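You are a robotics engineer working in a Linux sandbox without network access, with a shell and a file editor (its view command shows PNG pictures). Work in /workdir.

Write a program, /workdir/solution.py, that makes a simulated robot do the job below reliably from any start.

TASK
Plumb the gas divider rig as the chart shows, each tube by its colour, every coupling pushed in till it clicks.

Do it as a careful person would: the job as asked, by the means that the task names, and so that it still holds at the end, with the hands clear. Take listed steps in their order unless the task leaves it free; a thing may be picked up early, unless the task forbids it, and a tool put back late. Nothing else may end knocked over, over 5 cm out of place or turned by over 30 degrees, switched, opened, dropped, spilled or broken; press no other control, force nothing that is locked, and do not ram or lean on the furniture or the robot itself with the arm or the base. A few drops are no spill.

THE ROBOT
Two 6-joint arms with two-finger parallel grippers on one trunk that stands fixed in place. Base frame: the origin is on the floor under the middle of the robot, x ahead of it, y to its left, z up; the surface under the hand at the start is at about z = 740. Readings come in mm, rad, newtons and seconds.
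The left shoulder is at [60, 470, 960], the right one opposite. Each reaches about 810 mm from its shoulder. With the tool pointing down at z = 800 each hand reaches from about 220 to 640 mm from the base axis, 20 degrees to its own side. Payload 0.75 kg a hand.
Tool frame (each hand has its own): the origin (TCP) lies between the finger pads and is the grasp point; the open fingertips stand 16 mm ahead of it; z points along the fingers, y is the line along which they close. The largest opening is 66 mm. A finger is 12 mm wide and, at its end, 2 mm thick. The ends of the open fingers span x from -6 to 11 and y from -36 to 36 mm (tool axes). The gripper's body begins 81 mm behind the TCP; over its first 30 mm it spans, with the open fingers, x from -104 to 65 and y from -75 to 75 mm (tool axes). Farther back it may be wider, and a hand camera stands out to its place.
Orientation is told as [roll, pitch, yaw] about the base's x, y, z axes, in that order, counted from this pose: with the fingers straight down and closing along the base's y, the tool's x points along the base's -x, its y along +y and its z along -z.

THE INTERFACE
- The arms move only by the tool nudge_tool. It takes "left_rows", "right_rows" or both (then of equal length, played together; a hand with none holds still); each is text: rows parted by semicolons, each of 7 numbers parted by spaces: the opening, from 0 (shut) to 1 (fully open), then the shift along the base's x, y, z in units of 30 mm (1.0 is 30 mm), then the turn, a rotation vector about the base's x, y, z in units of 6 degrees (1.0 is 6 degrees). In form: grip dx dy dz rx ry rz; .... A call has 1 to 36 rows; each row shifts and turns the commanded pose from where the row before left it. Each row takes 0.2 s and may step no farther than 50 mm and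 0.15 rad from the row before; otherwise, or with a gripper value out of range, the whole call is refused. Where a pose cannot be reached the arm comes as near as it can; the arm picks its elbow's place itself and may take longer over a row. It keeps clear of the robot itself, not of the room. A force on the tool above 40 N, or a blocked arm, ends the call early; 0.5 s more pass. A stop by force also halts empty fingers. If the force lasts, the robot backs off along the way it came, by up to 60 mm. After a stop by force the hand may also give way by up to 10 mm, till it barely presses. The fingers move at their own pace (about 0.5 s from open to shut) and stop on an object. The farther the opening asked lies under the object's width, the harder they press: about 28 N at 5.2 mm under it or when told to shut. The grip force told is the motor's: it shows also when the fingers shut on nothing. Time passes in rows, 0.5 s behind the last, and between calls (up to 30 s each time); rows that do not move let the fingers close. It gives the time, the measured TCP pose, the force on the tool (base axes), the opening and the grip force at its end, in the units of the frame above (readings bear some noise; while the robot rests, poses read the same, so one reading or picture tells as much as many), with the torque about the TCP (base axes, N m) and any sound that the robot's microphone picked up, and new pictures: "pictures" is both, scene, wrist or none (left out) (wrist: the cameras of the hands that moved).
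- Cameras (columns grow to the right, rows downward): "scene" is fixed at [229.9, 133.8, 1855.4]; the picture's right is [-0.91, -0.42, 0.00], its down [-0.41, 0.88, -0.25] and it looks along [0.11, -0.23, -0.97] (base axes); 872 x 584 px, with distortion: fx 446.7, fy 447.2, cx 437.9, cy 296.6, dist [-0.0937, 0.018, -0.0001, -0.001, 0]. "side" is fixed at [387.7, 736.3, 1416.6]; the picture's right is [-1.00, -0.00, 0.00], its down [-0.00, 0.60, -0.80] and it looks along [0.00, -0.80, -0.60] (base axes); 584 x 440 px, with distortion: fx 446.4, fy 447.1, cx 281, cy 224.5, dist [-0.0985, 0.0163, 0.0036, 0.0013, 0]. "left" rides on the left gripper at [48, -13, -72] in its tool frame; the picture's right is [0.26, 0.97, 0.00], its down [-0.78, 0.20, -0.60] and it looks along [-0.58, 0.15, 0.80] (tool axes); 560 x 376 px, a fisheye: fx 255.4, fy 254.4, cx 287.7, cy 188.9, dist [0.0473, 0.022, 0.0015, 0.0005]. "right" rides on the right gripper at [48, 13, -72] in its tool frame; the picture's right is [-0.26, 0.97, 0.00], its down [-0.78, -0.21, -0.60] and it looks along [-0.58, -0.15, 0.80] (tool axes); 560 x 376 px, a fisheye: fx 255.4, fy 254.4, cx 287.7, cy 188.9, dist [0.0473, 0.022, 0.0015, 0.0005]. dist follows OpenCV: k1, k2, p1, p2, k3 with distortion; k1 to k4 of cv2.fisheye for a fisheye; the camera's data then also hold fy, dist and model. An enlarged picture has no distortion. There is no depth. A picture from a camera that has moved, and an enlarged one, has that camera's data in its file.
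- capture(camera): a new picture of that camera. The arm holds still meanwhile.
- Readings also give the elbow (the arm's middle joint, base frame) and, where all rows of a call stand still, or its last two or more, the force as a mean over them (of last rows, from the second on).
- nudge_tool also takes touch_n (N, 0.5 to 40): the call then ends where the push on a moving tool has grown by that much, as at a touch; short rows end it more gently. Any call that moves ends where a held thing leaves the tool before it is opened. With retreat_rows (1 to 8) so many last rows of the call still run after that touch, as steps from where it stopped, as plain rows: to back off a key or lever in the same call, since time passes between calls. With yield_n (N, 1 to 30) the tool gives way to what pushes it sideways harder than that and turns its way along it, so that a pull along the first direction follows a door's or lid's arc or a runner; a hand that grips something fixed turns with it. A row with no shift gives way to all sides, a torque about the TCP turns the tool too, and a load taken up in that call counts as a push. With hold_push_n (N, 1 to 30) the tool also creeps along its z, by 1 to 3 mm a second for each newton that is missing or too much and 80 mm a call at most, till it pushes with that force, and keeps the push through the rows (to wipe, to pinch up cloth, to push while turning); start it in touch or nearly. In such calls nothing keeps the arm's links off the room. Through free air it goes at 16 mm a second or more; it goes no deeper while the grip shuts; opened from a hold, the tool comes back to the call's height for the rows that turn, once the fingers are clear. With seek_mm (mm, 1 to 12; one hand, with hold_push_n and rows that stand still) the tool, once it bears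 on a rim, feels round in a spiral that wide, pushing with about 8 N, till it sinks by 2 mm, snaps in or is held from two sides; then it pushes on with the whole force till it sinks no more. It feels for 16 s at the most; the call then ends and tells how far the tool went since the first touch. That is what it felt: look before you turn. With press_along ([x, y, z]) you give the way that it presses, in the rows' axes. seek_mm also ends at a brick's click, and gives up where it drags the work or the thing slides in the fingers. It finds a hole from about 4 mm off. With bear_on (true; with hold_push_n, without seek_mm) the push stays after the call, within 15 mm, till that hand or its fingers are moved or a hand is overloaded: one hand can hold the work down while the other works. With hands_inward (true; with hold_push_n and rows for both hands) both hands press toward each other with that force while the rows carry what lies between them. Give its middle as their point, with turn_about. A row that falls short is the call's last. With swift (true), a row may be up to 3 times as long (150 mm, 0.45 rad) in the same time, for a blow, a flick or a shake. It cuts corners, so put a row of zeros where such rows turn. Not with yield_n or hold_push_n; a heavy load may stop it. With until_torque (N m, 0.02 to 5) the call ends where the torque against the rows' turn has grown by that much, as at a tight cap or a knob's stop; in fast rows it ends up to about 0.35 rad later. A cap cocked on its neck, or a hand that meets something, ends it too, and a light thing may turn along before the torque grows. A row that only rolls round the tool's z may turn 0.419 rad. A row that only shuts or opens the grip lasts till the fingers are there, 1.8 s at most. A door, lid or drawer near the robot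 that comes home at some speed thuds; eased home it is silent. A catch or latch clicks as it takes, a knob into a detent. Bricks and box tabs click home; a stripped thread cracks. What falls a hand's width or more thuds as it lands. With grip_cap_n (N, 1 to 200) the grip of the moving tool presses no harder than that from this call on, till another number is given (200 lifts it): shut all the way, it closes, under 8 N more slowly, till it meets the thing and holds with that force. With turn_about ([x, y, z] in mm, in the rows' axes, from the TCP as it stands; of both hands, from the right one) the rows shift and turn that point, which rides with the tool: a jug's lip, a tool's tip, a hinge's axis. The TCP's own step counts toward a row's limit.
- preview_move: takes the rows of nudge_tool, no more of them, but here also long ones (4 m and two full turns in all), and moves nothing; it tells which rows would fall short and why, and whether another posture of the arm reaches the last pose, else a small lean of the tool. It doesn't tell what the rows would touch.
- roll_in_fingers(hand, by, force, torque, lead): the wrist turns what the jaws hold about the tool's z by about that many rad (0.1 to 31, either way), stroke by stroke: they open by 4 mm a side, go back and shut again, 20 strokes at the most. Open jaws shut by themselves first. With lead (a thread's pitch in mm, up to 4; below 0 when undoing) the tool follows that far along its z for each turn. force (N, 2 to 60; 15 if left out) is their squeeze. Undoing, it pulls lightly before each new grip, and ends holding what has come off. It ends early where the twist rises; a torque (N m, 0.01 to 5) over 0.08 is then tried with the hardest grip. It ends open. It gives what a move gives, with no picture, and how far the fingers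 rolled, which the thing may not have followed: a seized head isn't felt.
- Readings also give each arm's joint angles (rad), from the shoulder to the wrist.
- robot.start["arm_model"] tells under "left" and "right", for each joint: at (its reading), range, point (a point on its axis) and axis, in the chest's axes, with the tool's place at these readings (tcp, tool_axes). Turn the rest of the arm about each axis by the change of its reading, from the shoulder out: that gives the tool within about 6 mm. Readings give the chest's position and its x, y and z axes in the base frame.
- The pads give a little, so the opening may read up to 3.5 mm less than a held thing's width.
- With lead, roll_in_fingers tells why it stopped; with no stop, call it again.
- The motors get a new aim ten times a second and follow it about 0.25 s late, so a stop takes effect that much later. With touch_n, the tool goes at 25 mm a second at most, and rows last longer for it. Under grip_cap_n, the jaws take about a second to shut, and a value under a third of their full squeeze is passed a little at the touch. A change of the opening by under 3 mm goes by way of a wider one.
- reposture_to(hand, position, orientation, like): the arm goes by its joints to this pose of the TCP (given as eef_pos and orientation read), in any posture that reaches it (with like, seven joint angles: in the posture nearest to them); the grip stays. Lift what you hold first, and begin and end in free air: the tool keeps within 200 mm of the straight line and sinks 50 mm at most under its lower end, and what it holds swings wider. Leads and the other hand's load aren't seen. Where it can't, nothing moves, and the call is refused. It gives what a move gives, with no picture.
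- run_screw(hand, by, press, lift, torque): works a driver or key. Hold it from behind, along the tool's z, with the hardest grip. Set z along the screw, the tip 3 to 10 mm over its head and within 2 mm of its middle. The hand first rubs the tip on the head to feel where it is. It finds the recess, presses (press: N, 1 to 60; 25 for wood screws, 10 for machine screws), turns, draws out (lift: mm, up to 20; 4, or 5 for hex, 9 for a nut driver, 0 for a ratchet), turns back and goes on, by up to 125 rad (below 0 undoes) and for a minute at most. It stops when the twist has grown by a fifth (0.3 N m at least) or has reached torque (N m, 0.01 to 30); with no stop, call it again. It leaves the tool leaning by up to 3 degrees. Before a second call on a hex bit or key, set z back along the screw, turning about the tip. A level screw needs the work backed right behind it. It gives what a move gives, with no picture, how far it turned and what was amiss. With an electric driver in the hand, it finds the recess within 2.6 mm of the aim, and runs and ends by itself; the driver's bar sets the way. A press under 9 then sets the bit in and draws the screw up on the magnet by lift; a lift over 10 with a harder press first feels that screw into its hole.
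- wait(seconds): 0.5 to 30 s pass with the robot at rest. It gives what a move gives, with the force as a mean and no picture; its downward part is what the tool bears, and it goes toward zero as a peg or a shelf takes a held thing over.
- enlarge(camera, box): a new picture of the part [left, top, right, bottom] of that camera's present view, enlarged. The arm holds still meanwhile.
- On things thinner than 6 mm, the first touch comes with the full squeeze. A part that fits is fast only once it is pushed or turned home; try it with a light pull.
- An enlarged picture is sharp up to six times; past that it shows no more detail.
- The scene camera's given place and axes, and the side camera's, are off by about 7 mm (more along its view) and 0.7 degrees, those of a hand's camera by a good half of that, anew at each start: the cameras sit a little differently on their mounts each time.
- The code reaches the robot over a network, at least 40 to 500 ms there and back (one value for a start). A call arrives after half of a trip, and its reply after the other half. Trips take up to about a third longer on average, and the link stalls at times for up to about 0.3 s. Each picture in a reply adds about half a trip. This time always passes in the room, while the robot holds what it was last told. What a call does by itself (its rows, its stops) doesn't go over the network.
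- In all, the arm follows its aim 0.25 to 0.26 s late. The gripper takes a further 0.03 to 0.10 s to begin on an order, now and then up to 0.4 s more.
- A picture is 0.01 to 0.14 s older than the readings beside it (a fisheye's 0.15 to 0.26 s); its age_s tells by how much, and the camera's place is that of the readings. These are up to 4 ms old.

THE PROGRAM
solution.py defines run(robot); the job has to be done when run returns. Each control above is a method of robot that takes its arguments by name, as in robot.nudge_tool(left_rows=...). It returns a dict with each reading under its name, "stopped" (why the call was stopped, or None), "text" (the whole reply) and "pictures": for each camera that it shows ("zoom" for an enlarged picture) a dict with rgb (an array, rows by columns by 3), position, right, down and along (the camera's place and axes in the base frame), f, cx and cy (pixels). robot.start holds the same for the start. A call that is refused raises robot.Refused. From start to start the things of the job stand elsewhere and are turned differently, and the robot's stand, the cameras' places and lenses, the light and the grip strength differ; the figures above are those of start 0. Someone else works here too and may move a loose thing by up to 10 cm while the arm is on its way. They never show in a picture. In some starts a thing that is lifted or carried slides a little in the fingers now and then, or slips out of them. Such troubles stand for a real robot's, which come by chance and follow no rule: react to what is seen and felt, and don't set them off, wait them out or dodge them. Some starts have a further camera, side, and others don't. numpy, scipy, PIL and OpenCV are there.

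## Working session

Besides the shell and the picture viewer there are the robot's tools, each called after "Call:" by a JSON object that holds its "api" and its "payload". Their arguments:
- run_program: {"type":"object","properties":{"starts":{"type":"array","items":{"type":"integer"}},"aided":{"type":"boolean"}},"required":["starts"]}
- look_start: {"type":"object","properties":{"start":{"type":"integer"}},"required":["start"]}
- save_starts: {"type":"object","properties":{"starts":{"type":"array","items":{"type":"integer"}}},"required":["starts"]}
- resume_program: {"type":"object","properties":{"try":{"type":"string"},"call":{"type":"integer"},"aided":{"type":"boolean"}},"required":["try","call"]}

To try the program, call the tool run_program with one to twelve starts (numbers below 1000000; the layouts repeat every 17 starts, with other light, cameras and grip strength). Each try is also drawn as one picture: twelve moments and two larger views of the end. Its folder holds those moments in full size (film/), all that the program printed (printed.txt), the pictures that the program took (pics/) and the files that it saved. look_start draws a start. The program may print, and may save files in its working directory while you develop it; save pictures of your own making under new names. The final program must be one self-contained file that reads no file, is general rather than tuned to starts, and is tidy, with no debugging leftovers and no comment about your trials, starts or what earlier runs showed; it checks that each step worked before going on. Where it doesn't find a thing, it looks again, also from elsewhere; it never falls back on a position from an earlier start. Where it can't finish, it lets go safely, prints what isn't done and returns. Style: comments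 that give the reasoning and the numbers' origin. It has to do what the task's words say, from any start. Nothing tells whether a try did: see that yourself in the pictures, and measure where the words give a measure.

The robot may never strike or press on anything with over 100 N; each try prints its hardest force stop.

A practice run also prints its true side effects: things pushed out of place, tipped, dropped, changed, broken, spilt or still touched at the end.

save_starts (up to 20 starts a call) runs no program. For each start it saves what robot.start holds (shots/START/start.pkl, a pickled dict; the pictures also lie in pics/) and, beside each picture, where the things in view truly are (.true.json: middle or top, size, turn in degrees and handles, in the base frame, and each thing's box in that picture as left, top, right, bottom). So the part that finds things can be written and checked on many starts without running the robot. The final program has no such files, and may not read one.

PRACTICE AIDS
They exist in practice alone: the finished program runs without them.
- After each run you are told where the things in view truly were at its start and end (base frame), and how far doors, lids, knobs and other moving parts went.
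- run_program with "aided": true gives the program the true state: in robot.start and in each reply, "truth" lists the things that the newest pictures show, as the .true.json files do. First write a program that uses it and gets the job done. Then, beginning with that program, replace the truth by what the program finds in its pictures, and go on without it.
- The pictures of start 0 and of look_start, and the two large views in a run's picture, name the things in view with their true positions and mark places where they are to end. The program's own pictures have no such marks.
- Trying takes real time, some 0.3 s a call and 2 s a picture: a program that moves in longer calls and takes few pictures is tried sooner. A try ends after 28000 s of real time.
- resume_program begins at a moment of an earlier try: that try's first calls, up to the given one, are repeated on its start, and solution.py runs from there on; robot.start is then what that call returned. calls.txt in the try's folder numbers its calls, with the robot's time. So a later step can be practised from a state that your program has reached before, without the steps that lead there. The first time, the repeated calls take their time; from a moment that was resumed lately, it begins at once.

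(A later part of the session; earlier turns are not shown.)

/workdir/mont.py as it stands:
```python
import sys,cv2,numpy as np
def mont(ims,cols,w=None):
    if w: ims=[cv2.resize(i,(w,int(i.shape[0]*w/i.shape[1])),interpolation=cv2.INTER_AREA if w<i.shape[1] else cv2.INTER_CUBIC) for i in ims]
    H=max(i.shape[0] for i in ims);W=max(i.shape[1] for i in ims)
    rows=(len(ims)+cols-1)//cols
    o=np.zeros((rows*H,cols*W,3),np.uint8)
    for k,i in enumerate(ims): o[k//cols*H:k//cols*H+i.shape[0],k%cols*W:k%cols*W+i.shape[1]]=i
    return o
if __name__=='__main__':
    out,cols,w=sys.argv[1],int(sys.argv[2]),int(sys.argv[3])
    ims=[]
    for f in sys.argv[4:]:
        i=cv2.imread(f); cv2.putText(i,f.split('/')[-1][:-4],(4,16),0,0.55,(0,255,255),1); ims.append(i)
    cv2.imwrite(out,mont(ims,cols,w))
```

Call:
{"api": "run_program", "payload": {"starts": [117,118,119,120,121,122,123,124]}}

```text
start 117: the program ran to its end; ended at 999 s after 505 calls; force stops 1, the hardest at 40 N; side effects: none; picture: runs/030_start117/film.png
truly, at the start (base frame, mm): yellow tube middle [287.0, 104.0, 744.0]; yellow coupling middle [440.0, 129.0, 747.0], turned -95.0 degrees; yellow coupling middle [398.0, 56.0, 747.0], turned -91.0 degrees; red tube middle [286.0, 307.0, 743.0]; red coupling middle [414.0, 363.0, 747.0], turned -83.0 degrees; red coupling middle [424.0, 283.0, 747.0], turned -83.0 degrees; blue tube middle [267.0, -10.0, 744.0]; blue coupling middle [406.0, -16.0, 747.0], turned -110.0 degrees; blue coupling middle [380.0, -93.0, 747.0], turned -111.0 degrees; green tube middle [333.0, -329.0, 743.0]; green coupling middle [466.0, -372.0, 747.0], turned -125.0 degrees; green coupling middle [420.0, -438.0, 747.0], turned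 -124.0 degrees; purple tube middle [334.0, -273.0, 745.0]; purple coupling middle [460.0, -215.0, 747.0], turned -81.0 degrees; purple coupling middle [474.0, -291.0, 747.0], turned -87.0 degrees; tubing chart middle [733.0, -129.0, 931.0], turned -85.0 degrees
truly, at the end (base frame, mm): yellow tube middle [372.0, 201.0, 756.0]; yellow coupling middle [503.0, 258.0, 780.0], turned -90.0 degrees; yellow coupling middle [503.0, 148.0, 780.0], turned -90.0 degrees; red tube middle [400.0, 161.0, 763.0]; red coupling middle [503.0, 332.0, 780.0], turned -90.0 degrees; red coupling middle [503.0, -12.0, 780.0], turned -90.0 degrees; blue tube middle [373.0, -4.0, 756.0]; blue coupling middle [503.0, 82.0, 779.0], turned -90.0 degrees; blue coupling middle [503.0, -80.0, 780.0], turned -89.0 degrees; green tube middle [373.0, -209.0, 758.0]; green coupling middle [503.0, -148.0, 780.0], turned -90.0 degrees; green coupling middle [503.0, -242.0, 780.0], turned -90.0 degrees; purple tube middle [376.0, -335.0, 757.0]; purple coupling middle [503.0, -308.0, 779.0], turned -90.0 degrees; purple coupling middle [503.0, -420.0, 780.0], turned -90.0 degrees; peg board middle [378.0, 830.0, 750.0], turned -90.0 degrees
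The chart has red from supply SPAN to divider SPAN.
The chart has yellow from supply AIR to scrubber IN.
The chart has green from divider MIX to flow meter IN.
The chart has blue from scrubber OUT to divider AIR.
The chart has purple from flow meter OUT to analyser feed IN.
The blue tube has clicked into divider AIR.
The purple tube has clicked into analyser feed IN.
At supply SPAN, the left arm stopped in row 3 (left hand): the force on the tool passed its limit at 40 N (the readings are from after the stop)
The red tube has clicked into supply SPAN.
The green tube has clicked into divider MIX.
The yellow tube has clicked into supply AIR.
The yellow tube has clicked into scrubber IN.
The blue tube has clicked into scrubber OUT.
The red tube has clicked into divider SPAN.
The green tube has clicked into flow meter IN.
The purple tube has clicked into flow meter OUT.
The rig is plumbed as the chart shows.

start 118: the program ran to its end; ended at 890 s after 497 calls; force stops 5, the hardest at 40 N; side effects: none; picture: runs/030_start118/film.png
truly, at the start (base frame, mm): yellow tube middle [330.0, 111.0, 743.0]; yellow coupling middle [468.0, 131.0, 747.0], turned -98.0 degrees; yellow coupling middle [456.0, 52.0, 747.0], turned -98.0 degrees; red tube middle [282.0, 353.0, 743.0]; red coupling middle [421.0, 336.0, 747.0], turned -114.0 degrees; red coupling middle [389.0, 263.0, 747.0], turned -114.0 degrees; blue tube middle [298.0, -196.0, 744.0]; blue coupling middle [423.0, -137.0, 747.0], turned -80.0 degrees; blue coupling middle [437.0, -216.0, 747.0], turned -81.0 degrees; green tube middle [305.0, -381.0, 743.0]; green coupling middle [445.0, -377.0, 747.0], turned -105.0 degrees; green coupling middle [424.0, -454.0, 747.0], turned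 -105.0 degrees; purple tube middle [303.0, -227.0, 743.0]; purple coupling middle [436.0, -181.0, 747.0], turned -85.0 degrees; purple coupling middle [438.0, -261.0, 747.0], turned -87.0 degrees; tubing chart middle [747.0, 65.0, 931.0], turned -96.0 degrees
truly, at the end (base frame, mm): yellow tube middle [389.0, 194.0, 761.0]; yellow coupling middle [503.0, 258.0, 780.0], turned -90.0 degrees; yellow coupling middle [503.0, 148.0, 780.0], turned -89.0 degrees; red tube middle [400.0, 161.0, 761.0]; red coupling middle [503.0, 332.0, 779.0], turned -90.0 degrees; red coupling middle [503.0, -12.0, 780.0], turned -91.0 degrees; blue tube middle [377.0, 24.0, 757.0]; blue coupling middle [503.0, 82.0, 780.0], turned -90.0 degrees; blue coupling middle [503.0, -80.0, 780.0], turned -90.0 degrees; green tube middle [385.0, -244.0, 759.0]; green coupling middle [503.0, -148.0, 780.0], turned -90.0 degrees; green coupling middle [503.0, -242.0, 780.0], turned -90.0 degrees; purple tube middle [394.0, -307.0, 759.0]; purple coupling middle [503.0, -308.0, 780.0], turned -90.0 degrees; purple coupling middle [503.0, -420.0, 780.0], turned -90.0 degrees
The chart has red from supply SPAN to divider SPAN.
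The chart has yellow from supply AIR to scrubber IN.
The chart has green from divider MIX to flow meter IN.
The chart has blue from scrubber OUT to divider AIR.
The chart has purple from flow meter OUT to analyser feed IN.
The blue tube has clicked into scrubber OUT.
The blue tube has clicked into divider AIR.
The purple tube has clicked into analyser feed IN.
The purple tube has clicked into flow meter OUT.
At divider MIX, the right arm stopped in row 3 (right hand): the force on the tool passed its limit at 40 N (the readings are from after the stop)
The green tube has clicked into divider MIX.
Setback: the green coupling has slid too far in the fingers
The yellow tube has clicked into supply AIR.
The green tube has clicked into flow meter IN.
At supply SPAN, the left arm stopped in row 3 (left hand): the force on the tool passed its limit at 40 N (the readings are from after the stop)
At supply SPAN, the left arm stopped in row 3 (left hand): the force on the tool passed its limit at 40 N (the readings are from after the stop)
At supply SPAN, the left arm stopped in row 3 (left hand): the force on the tool passed its limit at 40 N (the readings are from after the stop)
At supply SPAN, the left arm stopped in row 3 (left hand): the force on the tool passed its limit at 40 N (the readings are from after the stop)
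Setback: the red coupling doesn't click in supply SPAN
The yellow tube has clicked into scrubber IN.
The red tube has clicked into divider SPAN.
The red tube has clicked into supply SPAN.
The rig is plumbed as the chart shows.

start 119: the program ran to its end; ended at 809 s after 384 calls; force stops 3, the hardest at 40 N; side effects: none; picture: runs/030_start119/film.png
truly, at the start (base frame, mm): yellow tube middle [294.0, 86.0, 744.0]; yellow coupling middle [407.0, 167.0, 747.0], turned -69.0 degrees; yellow coupling middle [435.0, 91.0, 747.0], turned -74.0 degrees; red tube middle [271.0, 234.0, 743.0]; red coupling middle [393.0, 302.0, 747.0], turned -78.0 degrees; red coupling middle [410.0, 223.0, 747.0], turned -78.0 degrees; blue tube middle [328.0, -10.0, 743.0]; blue coupling middle [467.0, -3.0, 747.0], turned -102.0 degrees; blue coupling middle [448.0, -81.0, 747.0], turned -104.0 degrees; green tube middle [353.0, -384.0, 743.0]; green coupling middle [492.0, -402.0, 747.0], turned -114.0 degrees; green coupling middle [459.0, -476.0, 747.0], turned -114.0 degrees; purple tube middle [326.0, -203.0, 743.0]; purple coupling middle [450.0, -139.0, 747.0], turned -79.0 degrees; purple coupling middle [465.0, -217.0, 747.0], turned -79.0 degrees
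truly, at the end (base frame, mm): yellow tube middle [422.0, 196.0, 756.0]; yellow coupling middle [553.0, 258.0, 780.0], turned -90.0 degrees; yellow coupling middle [553.0, 148.0, 780.0], turned -91.0 degrees; red tube middle [451.0, 161.0, 761.0]; red coupling middle [553.0, 332.0, 780.0], turned -90.0 degrees; red coupling middle [553.0, -12.0, 780.0], turned -91.0 degrees; blue tube middle [423.0, -4.0, 757.0]; blue coupling middle [553.0, 82.0, 780.0], turned -90.0 degrees; blue coupling middle [553.0, -80.0, 780.0], turned -90.0 degrees; green tube middle [422.0, -185.0, 757.0]; green coupling middle [553.0, -148.0, 780.0], turned -90.0 degrees; green coupling middle [553.0, -242.0, 779.0], turned -90.0 degrees; purple tube middle [421.0, -372.0, 757.0]; purple coupling middle [553.0, -308.0, 780.0], turned -90.0 degrees; purple coupling middle [553.0, -420.0, 780.0], turned -90.0 degrees
The chart has red from supply SPAN to divider SPAN.
The chart has yellow from supply AIR to scrubber IN.
The chart has green from divider MIX to flow meter IN.
The chart has blue from scrubber OUT to divider AIR.
The chart has purple from flow meter OUT to analyser feed IN.
At scrubber IN, the left arm stopped in row 3 (left hand): the force on the tool passed its limit at 40 N (the readings are from after the stop)
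The yellow tube has clicked into scrubber IN.
The blue tube has clicked into divider AIR.
The blue tube has clicked into scrubber OUT.
The red tube has clicked into supply SPAN.
The yellow tube has clicked into supply AIR.
Setback: the left arm stopped in row 11 (left hand): the held thing left the tool
At divider SPAN, the left arm stopped in row 3 (left hand): the force on the tool passed its limit at 40 N (the readings are from after the stop)
The red tube has clicked into divider SPAN.
The green tube has clicked into divider MIX.
At analyser feed IN, the right arm stopped in row 3 (right hand): the force on the tool passed its limit at 40 N (the readings are from after the stop)
The purple tube has clicked into analyser feed IN.
The purple tube has clicked into flow meter OUT.
The green tube has clicked into flow meter IN.
The rig is plumbed as the chart shows.

start 120: the program ran to its end; ended at 893 s after 436 calls; force stops 1, the hardest at 40 N; side effects: none; picture: runs/030_start120/film.png
truly, at the start (base frame, mm): yellow tube middle [292.0, 6.0, 743.0]; yellow coupling middle [411.0, 78.0, 747.0], turned -76.0 degrees; yellow coupling middle [431.0, 1.0, 747.0], turned -76.0 degrees; red tube middle [295.0, 200.0, 743.0]; red coupling middle [403.0, 289.0, 747.0], turned -67.0 degrees; red coupling middle [434.0, 216.0, 747.0], turned -67.0 degrees; blue tube middle [331.0, -248.0, 743.0]; blue coupling middle [457.0, -188.0, 747.0], turned -82.0 degrees; blue coupling middle [469.0, -267.0, 747.0], turned -82.0 degrees; green tube middle [347.0, -443.0, 743.0]; green coupling middle [470.0, -377.0, 747.0], turned -78.0 degrees; green coupling middle [486.0, -455.0, 747.0], turned -78.0 degrees; purple tube middle [316.0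, -286.0, 744.0]; purple coupling middle [443.0, -229.0, 747.0], turned -79.0 degrees; purple coupling middle [455.0, -308.0, 747.0], turned -80.0 degrees
truly, at the end (base frame, mm): yellow tube middle [422.0, 151.0, 756.0]; yellow coupling middle [553.0, 208.0, 780.0], turned -90.0 degrees; yellow coupling middle [553.0, 98.0, 780.0], turned -90.0 degrees; red tube middle [450.0, 111.0, 764.0]; red coupling middle [553.0, 282.0, 780.0], turned -90.0 degrees; red coupling middle [553.0, -62.0, 780.0], turned -90.0 degrees; blue tube middle [423.0, -46.0, 756.0]; blue coupling middle [553.0, 32.0, 780.0], turned -89.0 degrees; blue coupling middle [553.0, -130.0, 780.0], turned -90.0 degrees; green tube middle [422.0, -237.0, 757.0]; green coupling middle [553.0, -198.0, 780.0], turned -90.0 degrees; green coupling middle [553.0, -292.0, 780.0], turned -89.0 degrees; purple tube middle [422.0, -423.0, 760.0]; purple coupling middle [553.0, -358.0, 780.0], turned -89.0 degrees; purple coupling middle [553.0, -470.0, 780.0], turned -90.0 degrees; bridge tube middle [358.0, 780.0, 773.0], turned -90.0 degrees
The chart has red from supply SPAN to divider SPAN.
The chart has yellow from supply AIR to scrubber IN.
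The chart has green from divider MIX to flow meter IN.
The chart has blue from scrubber OUT to divider AIR.
The chart has purple from flow meter OUT to analyser feed IN.
The purple tube has clicked into analyser feed IN.
The yellow tube has clicked into supply AIR.
The red tube has clicked into supply SPAN.
The yellow tube has clicked into scrubber IN.
At scrubber OUT, the right arm stopped in row 3 (right hand): the force on the tool passed its limit at 40 N (the readings are from after the stop)
The blue tube has clicked into scrubber OUT.
The blue tube has clicked into divider AIR.
The green tube has clicked into divider MIX.
The green tube has clicked into flow meter IN.
The purple tube has clicked into flow meter OUT.
The red tube has clicked into divider SPAN.
The rig is plumbed as the chart shows.

start 121: the program ran to its end; ended at 733 s after 382 calls; force stops 1, the hardest at 40 N; side effects: none; picture: runs/030_start121/film.png
truly, at the start (base frame, mm): yellow tube middle [350.0, 64.0, 743.0]; yellow coupling middle [490.0, 64.0, 747.0], turned -107.0 degrees; yellow coupling middle [467.0, -13.0, 747.0], turned -107.0 degrees; red tube middle [338.0, 251.0, 743.0]; red coupling middle [477.0, 234.0, 747.0], turned -114.0 degrees; red coupling middle [445.0, 161.0, 747.0], turned -114.0 degrees; blue tube middle [334.0, -115.0, 743.0]; blue coupling middle [470.0, -85.0, 747.0], turned -94.0 degrees; blue coupling middle [464.0, -164.0, 747.0], turned -94.0 degrees; green tube middle [276.0, -397.0, 743.0]; green coupling middle [410.0, -359.0, 747.0], turned -91.0 degrees; green coupling middle [409.0, -439.0, 747.0], turned -91.0 degrees; purple tube middle [353.0, -290.0, 744.0]; purple coupling middle [484.0, -289.0,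 747.0], turned -96.0 degrees; purple coupling middle [476.0, -368.0, 747.0], turned -96.0 degrees
truly, at the end (base frame, mm): yellow tube middle [422.0, 147.0, 756.0]; yellow coupling middle [553.0, 208.0, 780.0], turned -90.0 degrees; yellow coupling middle [553.0, 98.0, 780.0], turned -90.0 degrees; red tube middle [450.0, 111.0, 761.0]; red coupling middle [553.0, 282.0, 780.0], turned -90.0 degrees; red coupling middle [553.0, -62.0, 780.0], turned -90.0 degrees; blue tube middle [423.0, -53.0, 757.0]; blue coupling middle [553.0, 32.0, 780.0], turned -90.0 degrees; blue coupling middle [553.0, -130.0, 780.0], turned -90.0 degrees; green tube middle [424.0, -265.0, 758.0]; green coupling middle [553.0, -198.0, 780.0], turned -90.0 degrees; green coupling middle [553.0, -292.0, 780.0], turned -90.0 degrees; purple tube middle [424.0, -392.0, 760.0]; purple coupling middle [553.0, -358.0, 780.0], turned -90.0 degrees; purple coupling middle [553.0, -470.0, 780.0], turned -90.0 degrees; bridge tube middle [358.0, 780.0, 773.0], turned -90.0 degrees
The chart has red from supply SPAN to divider SPAN.
The chart has yellow from supply AIR to scrubber IN.
The chart has green from divider MIX to flow meter IN.
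The chart has blue from scrubber OUT to divider AIR.
The chart has purple from flow meter OUT to analyser feed IN.
The yellow tube has clicked into supply AIR.
The yellow tube has clicked into scrubber IN.
The blue tube has clicked into divider AIR.
The blue tube has clicked into scrubber OUT.
At supply SPAN, the left arm stopped in row 3 (left hand): the force on the tool passed its limit at 40 N (the readings are from after the stop)
The red tube has clicked into supply SPAN.
The green tube has clicked into divider MIX.
The green tube has clicked into flow meter IN.
The purple tube has clicked into analyser feed IN.
The purple tube has clicked into flow meter OUT.
The red tube has clicked into divider SPAN.
The rig is plumbed as the chart shows.

start 122: the program ran to its end; ended at 1129 s after 560 calls; force stops 0; side effects: none; picture: runs/030_start122/film.png
truly, at the start (base frame, mm): yellow tube middle [355.0, -82.0, 743.0]; yellow coupling middle [459.0, 11.0, 747.0], turned -65.0 degrees; yellow coupling middle [493.0, -61.0, 747.0], turned -65.0 degrees; red tube middle [361.0, 257.0, 743.0]; red coupling middle [497.0, 225.0, 747.0], turned -120.0 degrees; red coupling middle [457.0, 156.0, 747.0], turned -120.0 degrees; blue tube middle [306.0, -228.0, 743.0]; blue coupling middle [419.0, -146.0, 747.0], turned -70.0 degrees; blue coupling middle [445.0, -222.0, 747.0], turned -72.0 degrees; green tube middle [346.0, -469.0, 743.0]; green coupling middle [482.0, -500.0, 747.0], turned -120.0 degrees; green coupling middle [442.0, -570.0, 747.0], turned -120.0 degrees; purple tube middle [291.0, -335.0, 744.0]; purple coupling middle [414.0, -268.0, 747.0], turned -76.0 degrees; purple coupling middle [430.0, -347.0, 747.0],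 turned -80.0 degrees
truly, at the end (base frame, mm): yellow tube middle [422.0, 96.0, 756.0]; yellow coupling middle [553.0, 158.0, 780.0], turned -90.0 degrees; yellow coupling middle [553.0, 48.0, 780.0], turned -90.0 degrees; red tube middle [451.0, 61.0, 762.0]; red coupling middle [553.0, 232.0, 780.0], turned -90.0 degrees; red coupling middle [553.0, -112.0, 780.0], turned -90.0 degrees; blue tube middle [423.0, -105.0, 757.0]; blue coupling middle [553.0, -18.0, 780.0], turned -89.0 degrees; blue coupling middle [553.0, -180.0, 780.0], turned -90.0 degrees; green tube middle [459.0, -357.0, 766.0]; green coupling middle [552.0, -248.0, 780.0], turned -89.0 degrees; green coupling middle [553.0, -342.0, 780.0], turned -90.0 degrees; purple tube middle [422.0, -456.0, 758.0]; purple coupling middle [553.0, -408.0, 780.0], turned -90.0 degrees; purple coupling middle [553.0, -520.0, 780.0], turned -90.0 degrees; bridge tube middle [498.0, 730.0, 773.0], turned -90.0 degrees
The chart has red from supply SPAN to divider SPAN.
The chart has yellow from supply AIR to scrubber IN.
The chart has green from divider MIX to flow meter IN.
The chart has blue from scrubber OUT to divider AIR.
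The chart has purple from flow meter OUT to analyser feed IN.
The red tube has clicked into supply SPAN.
The blue tube has clicked into divider AIR.
The green tube has clicked into divider MIX.
The purple tube has clicked into analyser feed IN.
The yellow tube has clicked into supply AIR.
The yellow tube has clicked into scrubber IN.
The blue tube has clicked into scrubber OUT.
The red tube has clicked into divider SPAN.
Setback: the right arm stopped in row 16 (right hand): the held thing left the tool
The purple tube has clicked into flow meter OUT.
Setback: the right arm stopped in row 35 (right hand): the held thing left the tool
Setback: the right arm stopped in row 8 (right hand): the held thing left the tool
The green tube has clicked into flow meter IN.
The rig is plumbed as the chart shows.

start 123: the program ran to its end; ended at 864 s after 483 calls; force stops 1, the hardest at 40 N; side effects: none; picture: runs/030_start123/film.png
truly, at the start (base frame, mm): yellow tube middle [274.0, 126.0, 743.0]; yellow coupling middle [394.0, 197.0, 747.0], turned -76.0 degrees; yellow coupling middle [413.0, 120.0, 747.0], turned -76.0 degrees; red tube middle [324.0, 291.0, 743.0]; red coupling middle [435.0, 376.0, 747.0], turned -69.0 degrees; red coupling middle [464.0, 301.0, 747.0], turned -69.0 degrees; blue tube middle [289.0, 82.0, 744.0]; blue coupling middle [433.0, 48.0, 747.0], turned -122.0 degrees; blue coupling middle [375.0, -16.0, 747.0], turned -112.0 degrees; green tube middle [302.0, -274.0, 743.0]; green coupling middle [442.0, -287.0, 747.0], turned -112.0 degrees; green coupling middle [411.0, -361.0, 747.0], turned -112.0 degrees; purple tube middle [358.0, -129.0, 743.0]; purple coupling middle [492.0, -166.0, 747.0],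 turned -122.0 degrees; purple coupling middle [450.0, -234.0, 747.0], turned -122.0 degrees
truly, at the end (base frame, mm): yellow tube middle [371.0, 254.0, 755.0]; yellow coupling middle [503.0, 308.0, 780.0], turned -90.0 degrees; yellow coupling middle [503.0, 198.0, 779.0], turned -90.0 degrees; red tube middle [400.0, 212.0, 763.0]; red coupling middle [503.0, 382.0, 780.0], turned -90.0 degrees; red coupling middle [503.0, 38.0, 780.0], turned -91.0 degrees; blue tube middle [373.0, 46.0, 756.0]; blue coupling middle [503.0, 132.0, 779.0], turned -90.0 degrees; blue coupling middle [503.0, -30.0, 780.0], turned -90.0 degrees; green tube middle [372.0, -141.0, 757.0]; green coupling middle [503.0, -98.0, 780.0], turned -90.0 degrees; green coupling middle [503.0, -192.0, 780.0], turned -89.0 degrees; purple tube middle [372.0, -305.0, 757.0]; purple coupling middle [503.0, -258.0, 780.0], turned -89.0 degrees; purple coupling middle [503.0, -370.0, 780.0], turned -90.0 degrees
The chart has red from supply SPAN to divider SPAN.
The chart has yellow from supply AIR to scrubber IN.
The chart has green from divider MIX to flow meter IN.
The chart has blue from scrubber OUT to divider AIR.
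The chart has purple from flow meter OUT to analyser feed IN.
The blue tube has clicked into divider AIR.
At supply SPAN, the left arm stopped in row 3 (left hand): the force on the tool passed its limit at 40 N (the readings are from after the stop)
The red tube has clicked into supply SPAN.
The green tube has clicked into divider MIX.
The purple tube has clicked into analyser feed IN.
The purple tube has clicked into flow meter OUT.
The green tube has clicked into flow meter IN.
The yellow tube has clicked into supply AIR.
The yellow tube has clicked into scrubber IN.
The blue tube has clicked into scrubber OUT.
The red tube has clicked into divider SPAN.
The rig is plumbed as the chart shows.

start 124: the program ran to its end; ended at 807 s after 392 calls; force stops 1, the hardest at 40 N; side effects: none; picture: runs/030_start124/film.png
truly, at the start (base frame, mm): yellow tube middle [305.0, 54.0, 743.0]; yellow coupling middle [426.0, 124.0, 747.0], turned -77.0 degrees; yellow coupling middle [444.0, 46.0, 747.0], turned -77.0 degrees; red tube middle [360.0, 257.0, 743.0]; red coupling middle [467.0, 347.0, 747.0], turned -67.0 degrees; red coupling middle [499.0, 273.0, 747.0], turned -67.0 degrees; blue tube middle [306.0, -77.0, 743.0]; blue coupling middle [432.0, -15.0, 747.0], turned -80.0 degrees; blue coupling middle [445.0, -94.0, 747.0], turned -80.0 degrees; green tube middle [343.0, -384.0, 743.0]; green coupling middle [460.0, -308.0, 747.0], turned -74.0 degrees; green coupling middle [483.0, -385.0, 747.0], turned -74.0 degrees; purple tube middle [380.0, -221.0, 743.0]; purple coupling middle [511.0, -171.0, 747.0], turned -86.0 degrees; purple coupling middle [517.0, -250.0, 747.0], turned -86.0 degrees
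truly, at the end (base frame, mm): yellow tube middle [422.0, 204.0, 756.0]; yellow coupling middle [553.0, 258.0, 780.0], turned -90.0 degrees; yellow coupling middle [553.0, 148.0, 779.0], turned -90.0 degrees; red tube middle [450.0, 161.0, 763.0]; red coupling middle [553.0, 332.0, 780.0], turned -90.0 degrees; red coupling middle [553.0, -12.0, 780.0], turned -90.0 degrees; blue tube middle [423.0, -4.0, 756.0]; blue coupling middle [553.0, 82.0, 780.0], turned -91.0 degrees; blue coupling middle [553.0, -80.0, 780.0], turned -90.0 degrees; green tube middle [421.0, -189.0, 758.0]; green coupling middle [553.0, -148.0, 780.0], turned -90.0 degrees; green coupling middle [553.0, -242.0, 780.0], turned -90.0 degrees; purple tube middle [422.0, -371.0, 757.0]; purple coupling middle [553.0, -308.0, 780.0], turned -90.0 degrees; purple coupling middle [553.0, -420.0, 780.0], turned -90.0 degrees; peg board middle [428.0, 830.0, 750.0], turned -90.0 degrees
The chart has red from supply SPAN to divider SPAN.
The chart has yellow from supply AIR to scrubber IN.
The chart has green from divider MIX to flow meter IN.
The chart has blue from scrubber OUT to divider AIR.
The chart has purple from flow meter OUT to analyser feed IN.
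The red tube has clicked into supply SPAN.
At divider AIR, the right arm stopped in row 3 (right hand): the force on the tool passed its limit at 40 N (the readings are from after the stop)
The blue tube has clicked into divider AIR.
The purple tube has clicked into analyser feed IN.
The green tube has clicked into divider MIX.
The green tube has clicked into flow meter IN.
The purple tube has clicked into flow meter OUT.
The yellow tube has clicked into supply AIR.
The yellow tube has clicked into scrubber IN.
The blue tube has clicked into scrubber OUT.
The red tube has clicked into divider SPAN.
The rig is plumbed as the chart shows.
```

```bash
cd /workdir && ls runs/030_start122 runs/030_start122/film && python3 mont.py v/b.png 3 520 runs/030_*/film/11* && for d in runs/029_* runs/030_*; do echo "$d: clicks $(grep -c 'has clicked' $d/printed.txt) forcestops $(grep -c 'passed its limit' $d/printed.txt) left $(grep -c 'left the tool' $d/printed.txt) slid $(grep -c 'slid too far' $d/printed.txt)"; grep -v -e 'has clicked' -e 'The chart has' -e 'passed its limit' $d/printed.txt | sed 's/^/      /'; done
```

```text
runs/030_start122:
calls.txt
film
film.png
pics
printed.txt
solution.py

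runs/030_start122/film:
00_0s.png
01_39s.png
02_79s.png
03_124s.png
04_176s.png
05_254s.png
06_393s.png
07_544s.png
08_709s.png
09_829s.png
10_978s.png
11_1129s.png
runs/029_start108: clicks 10 forcestops 1 left 0 slid 0
      The rig is plumbed as the chart shows.
runs/029_start109: clicks 10 forcestops 2 left 0 slid 0
      The rig is plumbed as the chart shows.
runs/029_start110: clicks 10 forcestops 3 left 0 slid 0
      Setback: no clear way for the right arm
      The rig is plumbed as the chart shows.
runs/029_start111: clicks 10 forcestops 3 left 0 slid 0
      The rig is plumbed as the chart shows.
runs/029_start112: clicks 11 forcestops 5 left 1 slid 1
      Setback: the left arm stopped in row 8 (left hand): the held thing left the tool
      Setback: the fingers shut to 17.1 mm on the red coupling
      Setback: the red coupling has slid too far in the fingers
      The red coupling has come out of supply SPAN.
      The rig is plumbed as the chart shows.
runs/029_start113: clicks 10 forcestops 2 left 0 slid 0
      The rig is plumbed as the chart shows.
runs/029_start114: clicks 10 forcestops 0 left 0 slid 1
      Setback: the red coupling has slid too far in the fingers
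      The rig is plumbed as the chart shows.
runs/029_start115: clicks 10 forcestops 2 left 0 slid 0
      The rig is plumbed as the chart shows.
runs/029_start116: clicks 10 forcestops 0 left 0 slid 0
      The rig is plumbed as the chart shows.
runs/030_start117: clicks 10 forcestops 1 left 0 slid 0
      The rig is plumbed as the chart shows.
runs/030_start118: clicks 10 forcestops 5 left 0 slid 1
      Setback: the green coupling has slid too far in the fingers
      Setback: the red coupling doesn't click in supply SPAN
      The rig is plumbed as the chart shows.
runs/030_start119: clicks 10 forcestops 3 left 1 slid 0
      Setback: the left arm stopped in row 11 (left hand): the held thing left the tool
      The rig is plumbed as the chart shows.
runs/030_start120: clicks 10 forcestops 1 left 0 slid 0
      The rig is plumbed as the chart shows.
runs/030_start121: clicks 10 forcestops 1 left 0 slid 0
      The rig is plumbed as the chart shows.
runs/030_start122: clicks 10 forcestops 0 left 3 slid 0
      Setback: the right arm stopped in row 16 (right hand): the held thing left the tool
      Setback: the right arm stopped in row 35 (right hand): the held thing left the tool
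      Setback: the right arm stopped in row 8 (right hand): the held thing left the tool
      The rig is plumbed as the chart shows.
runs/030_start123: clicks 10 forcestops 1 left 0 slid 0
      The rig is plumbed as the chart shows.
runs/030_start124: clicks 10 forcestops 1 left 0 slid 0
      The rig is plumbed as the chart shows.
```

View /workdir/v/a.png

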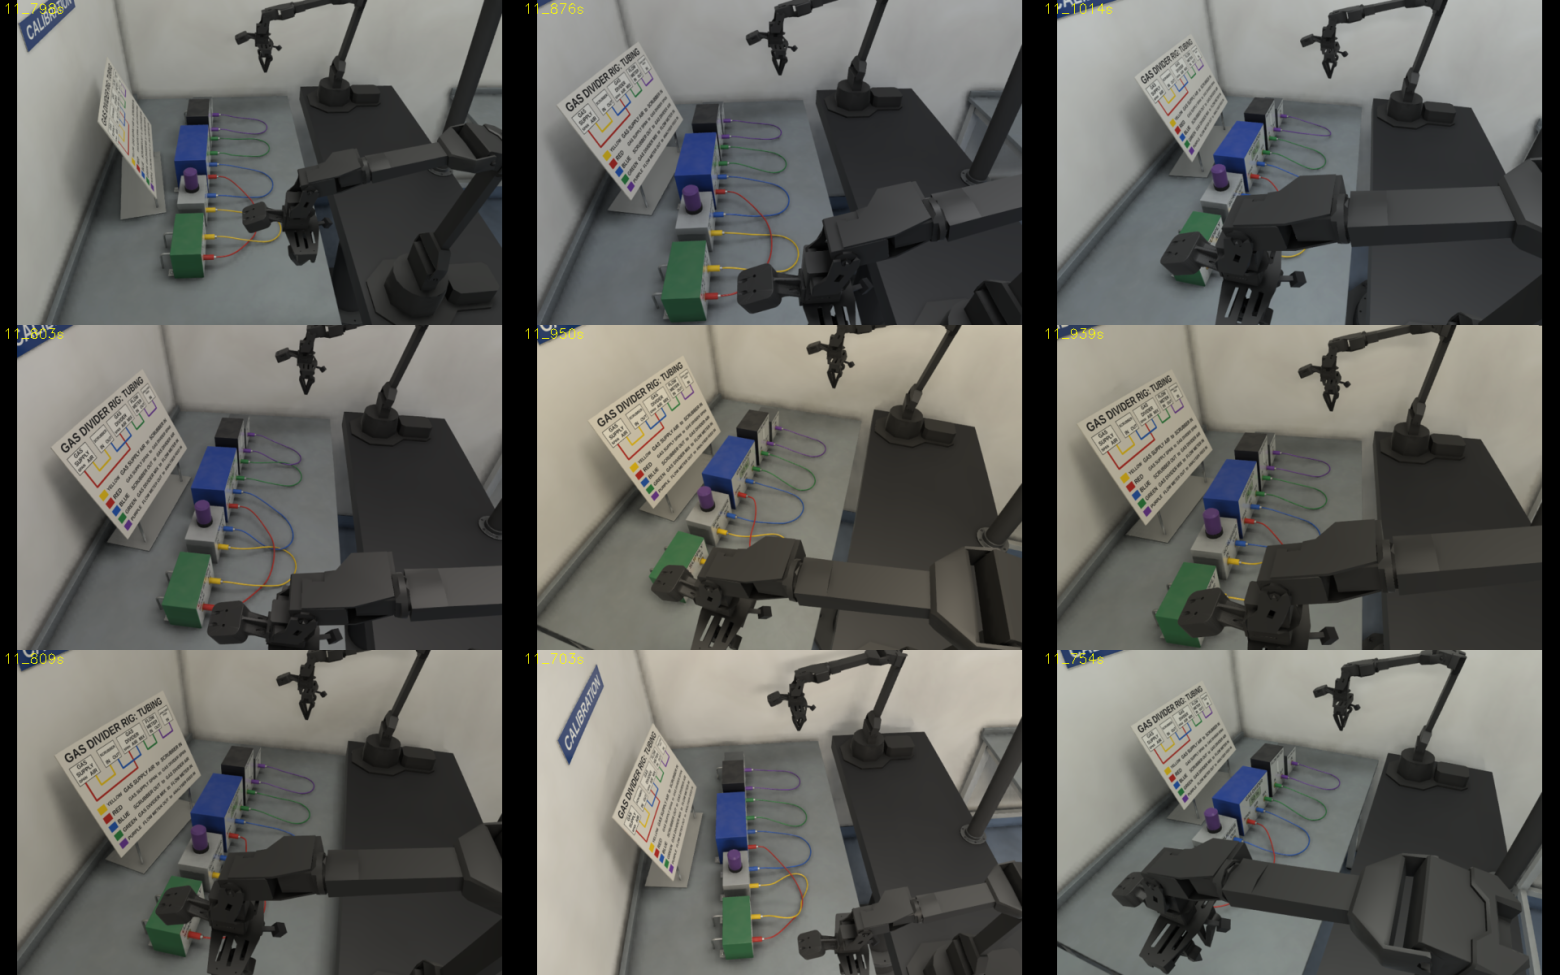

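View /workdir/v/b.png

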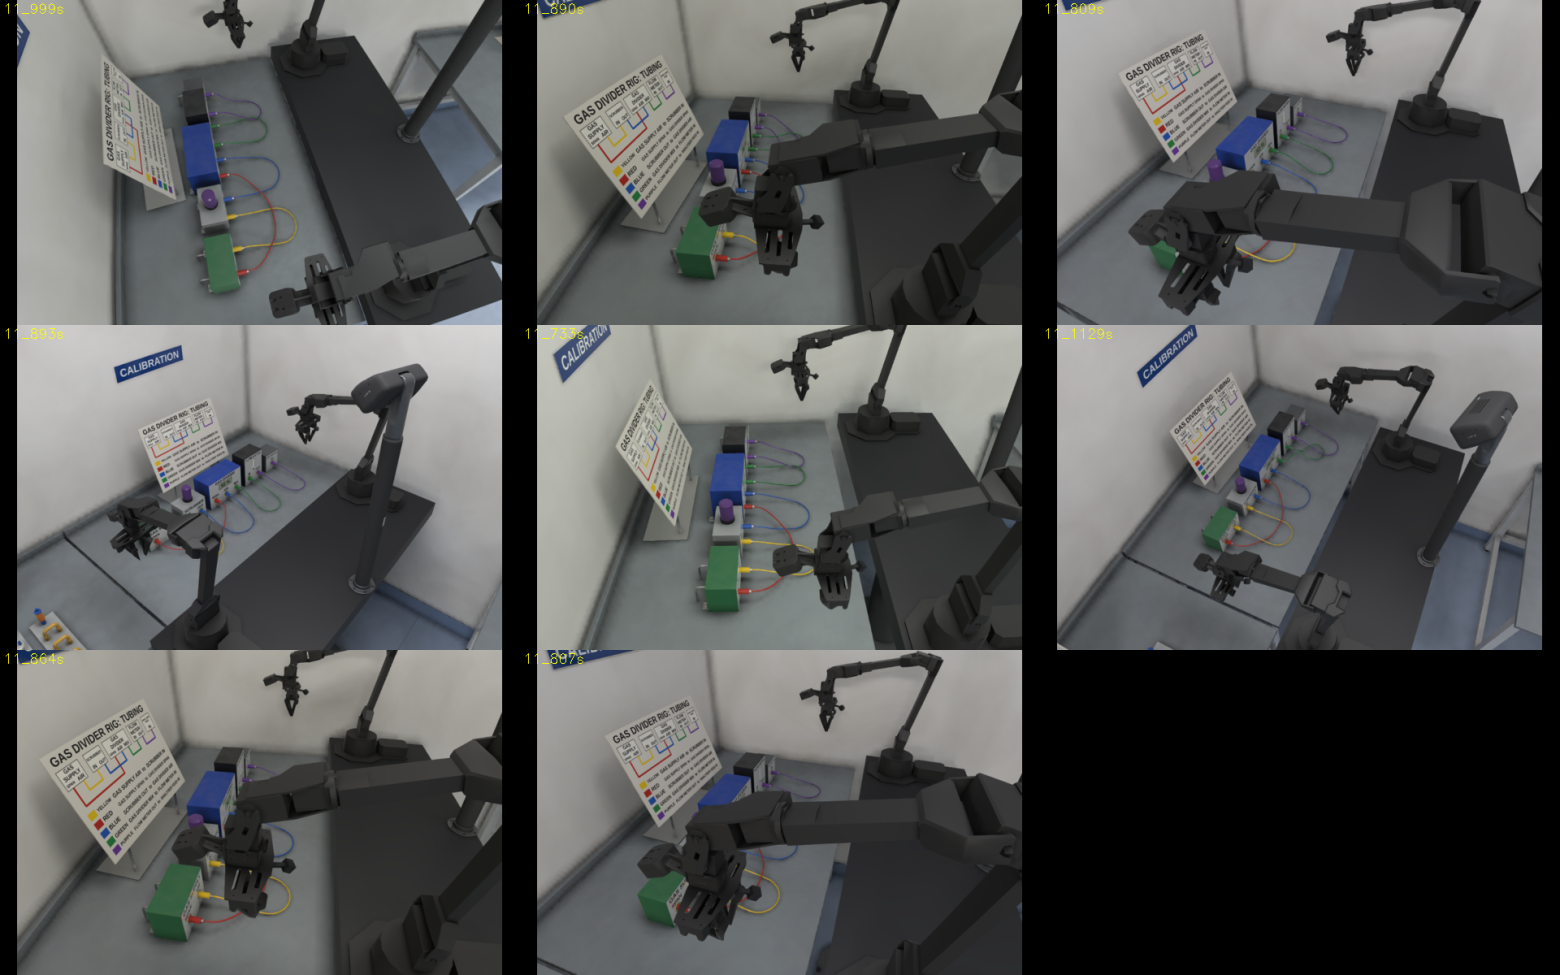

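View /workdir/runs/030_start122/film.png

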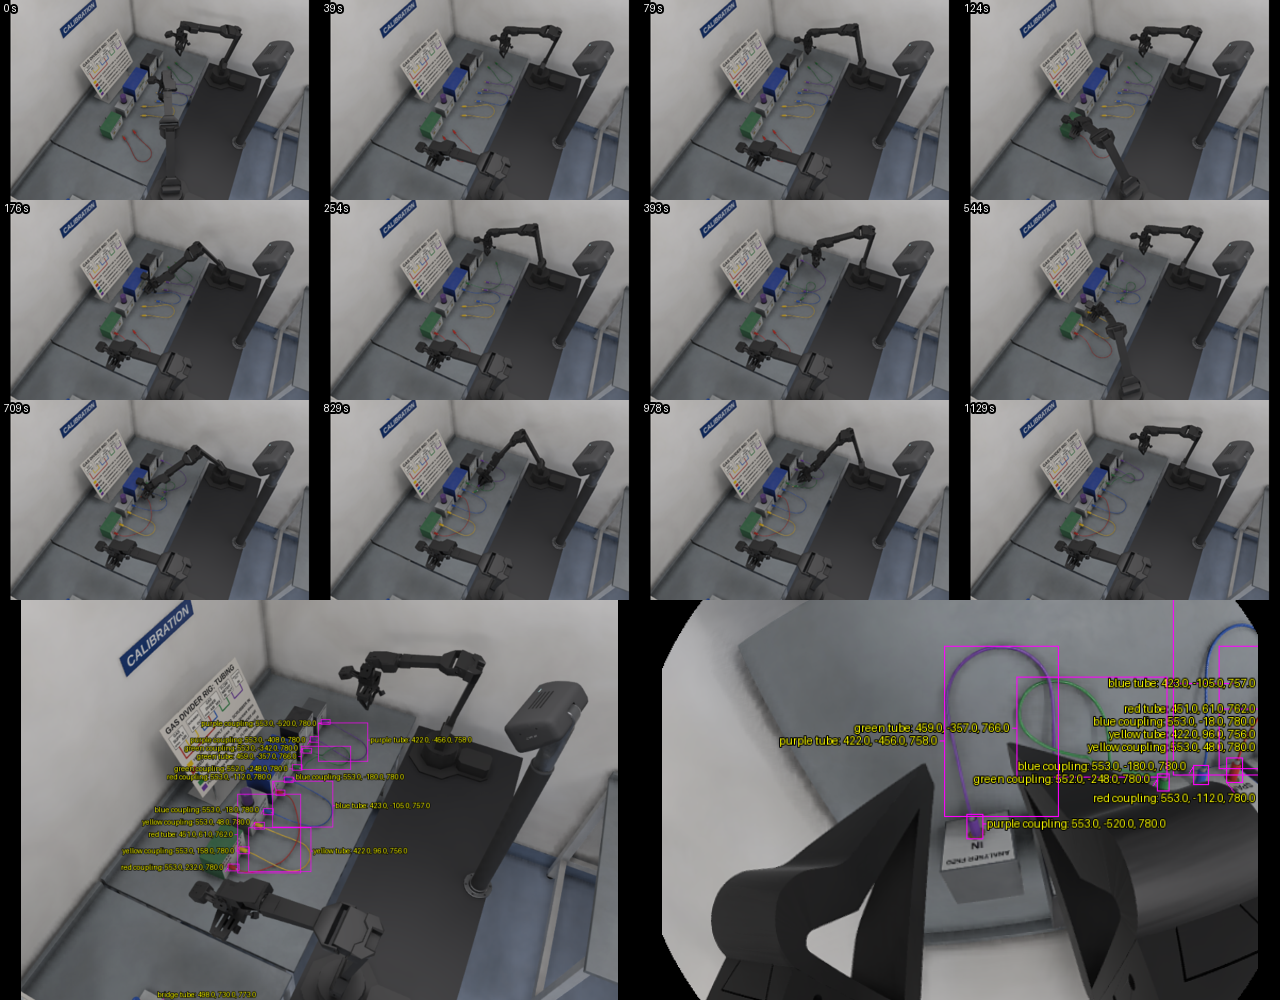

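```bash
cd /workdir && cmp solution.py runs/030_start124/solution.py && cmp solution.py runs/029_start108/solution.py && echo same; grep -n -i -E "open\(|imwrite|imread|pickle|np\.save|np\.load|truth|trial|debug|earlier run|start [0-9]+|layout" solution.py; grep -n -E "^(import|from) " solution.py; sed -n 1,40p solution.py; grep -l -i thud runs/029_*/calls.txt runs/030_*/calls.txt
```

```text
same
402:    trial = view.lens.pixels((points[::2] - told[0] - shifts[:, None]) @ told[1])
404:    falls = sample(dark, trial - pixel * normals[::2], 0) - sample(dark, trial + pixel * normals[::2], 0)
526:    trial = pixels_at((middle + shifts)[:, None])
527:    steps = np.nan_to_num(sample(red, trial - 0.35 * pixel * normals) - sample(red, trial + 0.35 * pixel * normals))
556:def best_match(views, colour, pose_of, trials, spacing=1.5):
557:    """Of these trial parameters, those whose drawing of a coupling agrees best with the views, and the agreement.
562:    poses = [np.array(stack) for stack in zip(*map(pose_of, trials))]
565:    scores = np.zeros(len(trials))
575:    return trials[scores.argmax()], scores.max() * spacing ** 2 / len(views)
1011:    trials = grid(spot[0] + around, spot[1] + around, spot[2:], np.arange(-180, 180, 20) * DEG,
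1013:    x = best_match(views[:2], colour, lying_pose, trials, 2.5)[0]
1016:    reverse = best_match(views[:2], colour, lying_pose, trials[np.cos(trials[:, 3] - x[3]) < -0.9], 2.5)[0]
10:import copy
11:import itertools
12:from collections import Counter, namedtuple
14:import cv2
15:import numpy as np
16:from scipy.ndimage import map_coordinates
17:from scipy.optimize import least_squares
18:from scipy.spatial import cKDTree
"""Plumbs the gas divider rig: five coloured tubes, ten push-in couplings.

The arms' readings are degrees off, so the program first calibrates each arm and its camera on the rig's row of
ports and on its own fingertips.  Then, one coupling at a time, it maps the bench with the hand cameras, picks a
coupling that lies free, measures it in the fingers, aims it at its port and pushes till it clicks.

Lengths are in mm and angles in rad, unless a name or a comment says degrees.  A pose is (position, 3 x 3 axes).
Places are in the rig's frame: origin on the bench under the leftmost port, x into the panels, y to the left, z up.
"""
import copy
import itertools
from collections import Counter, namedtuple

import cv2
import numpy as np
from scipy.ndimage import map_coordinates
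from scipy.optimize import least_squares
from scipy.spatial import cKDTree

DEG = np.pi / 180
X, Y, Z = np.eye(3)
DOWNWARD = np.diag([-1.0, 1.0, -1.0])       # the tool's axes at zero roll, pitch and yaw

# ---------------------------------------------------------------------------------------------------------------
# The things of the job.  Sizes are measured in calibrated pictures; where the things stand is found anew each time.

BENCH = 740.0               # its height in the robot's base frame
PORT_NAMES = ['supply SPAN', 'supply AIR', 'scrubber IN', 'scrubber OUT', 'divider SPAN', 'divider AIR',
              'divider MIX', 'flow meter IN', 'flow meter OUT', 'analyser feed IN']
PORTS = np.array([[0, -s, 40.0] for s in (0, 74, 184, 250, 344, 412, 480, 574, 640, 752)])
RING_RADIUS = 12.1          # outer edge of the dark line round a port's brass disc
BRASS_RADIUS = 11.1         # inner edge of that line
BORE_RADIUS = 3.5           # the dark middle
# The five cases, as (low corner, high corner).
CASES = np.array([[[0, -112, 0], [80, 38, 100]], [[0, -282, 0], [80, -152, 100]], [[0, -517, 0], [100, -307, 140]],
                  [[0, -672, 0], [90, -542, 160]], [[0, -802, 0], [80, -702, 100]]], float)
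# With them: the scrubber's cartridge, the chart behind, the wall on the right, the robot's stand at the bench's edge.
OBSTACLES = np.vstack([CASES, [[[12, -240, 0], [62, -194, 170]], [[115, -990, 0], [400, 150, 400]],
                               [[-900, -1500, 0], [400, -990, 900]], [[-900, -990, 0], [-330, 500, 105]]]])
CHART_X = 280.0             # about how far behind the panels the chart's diagram is
```

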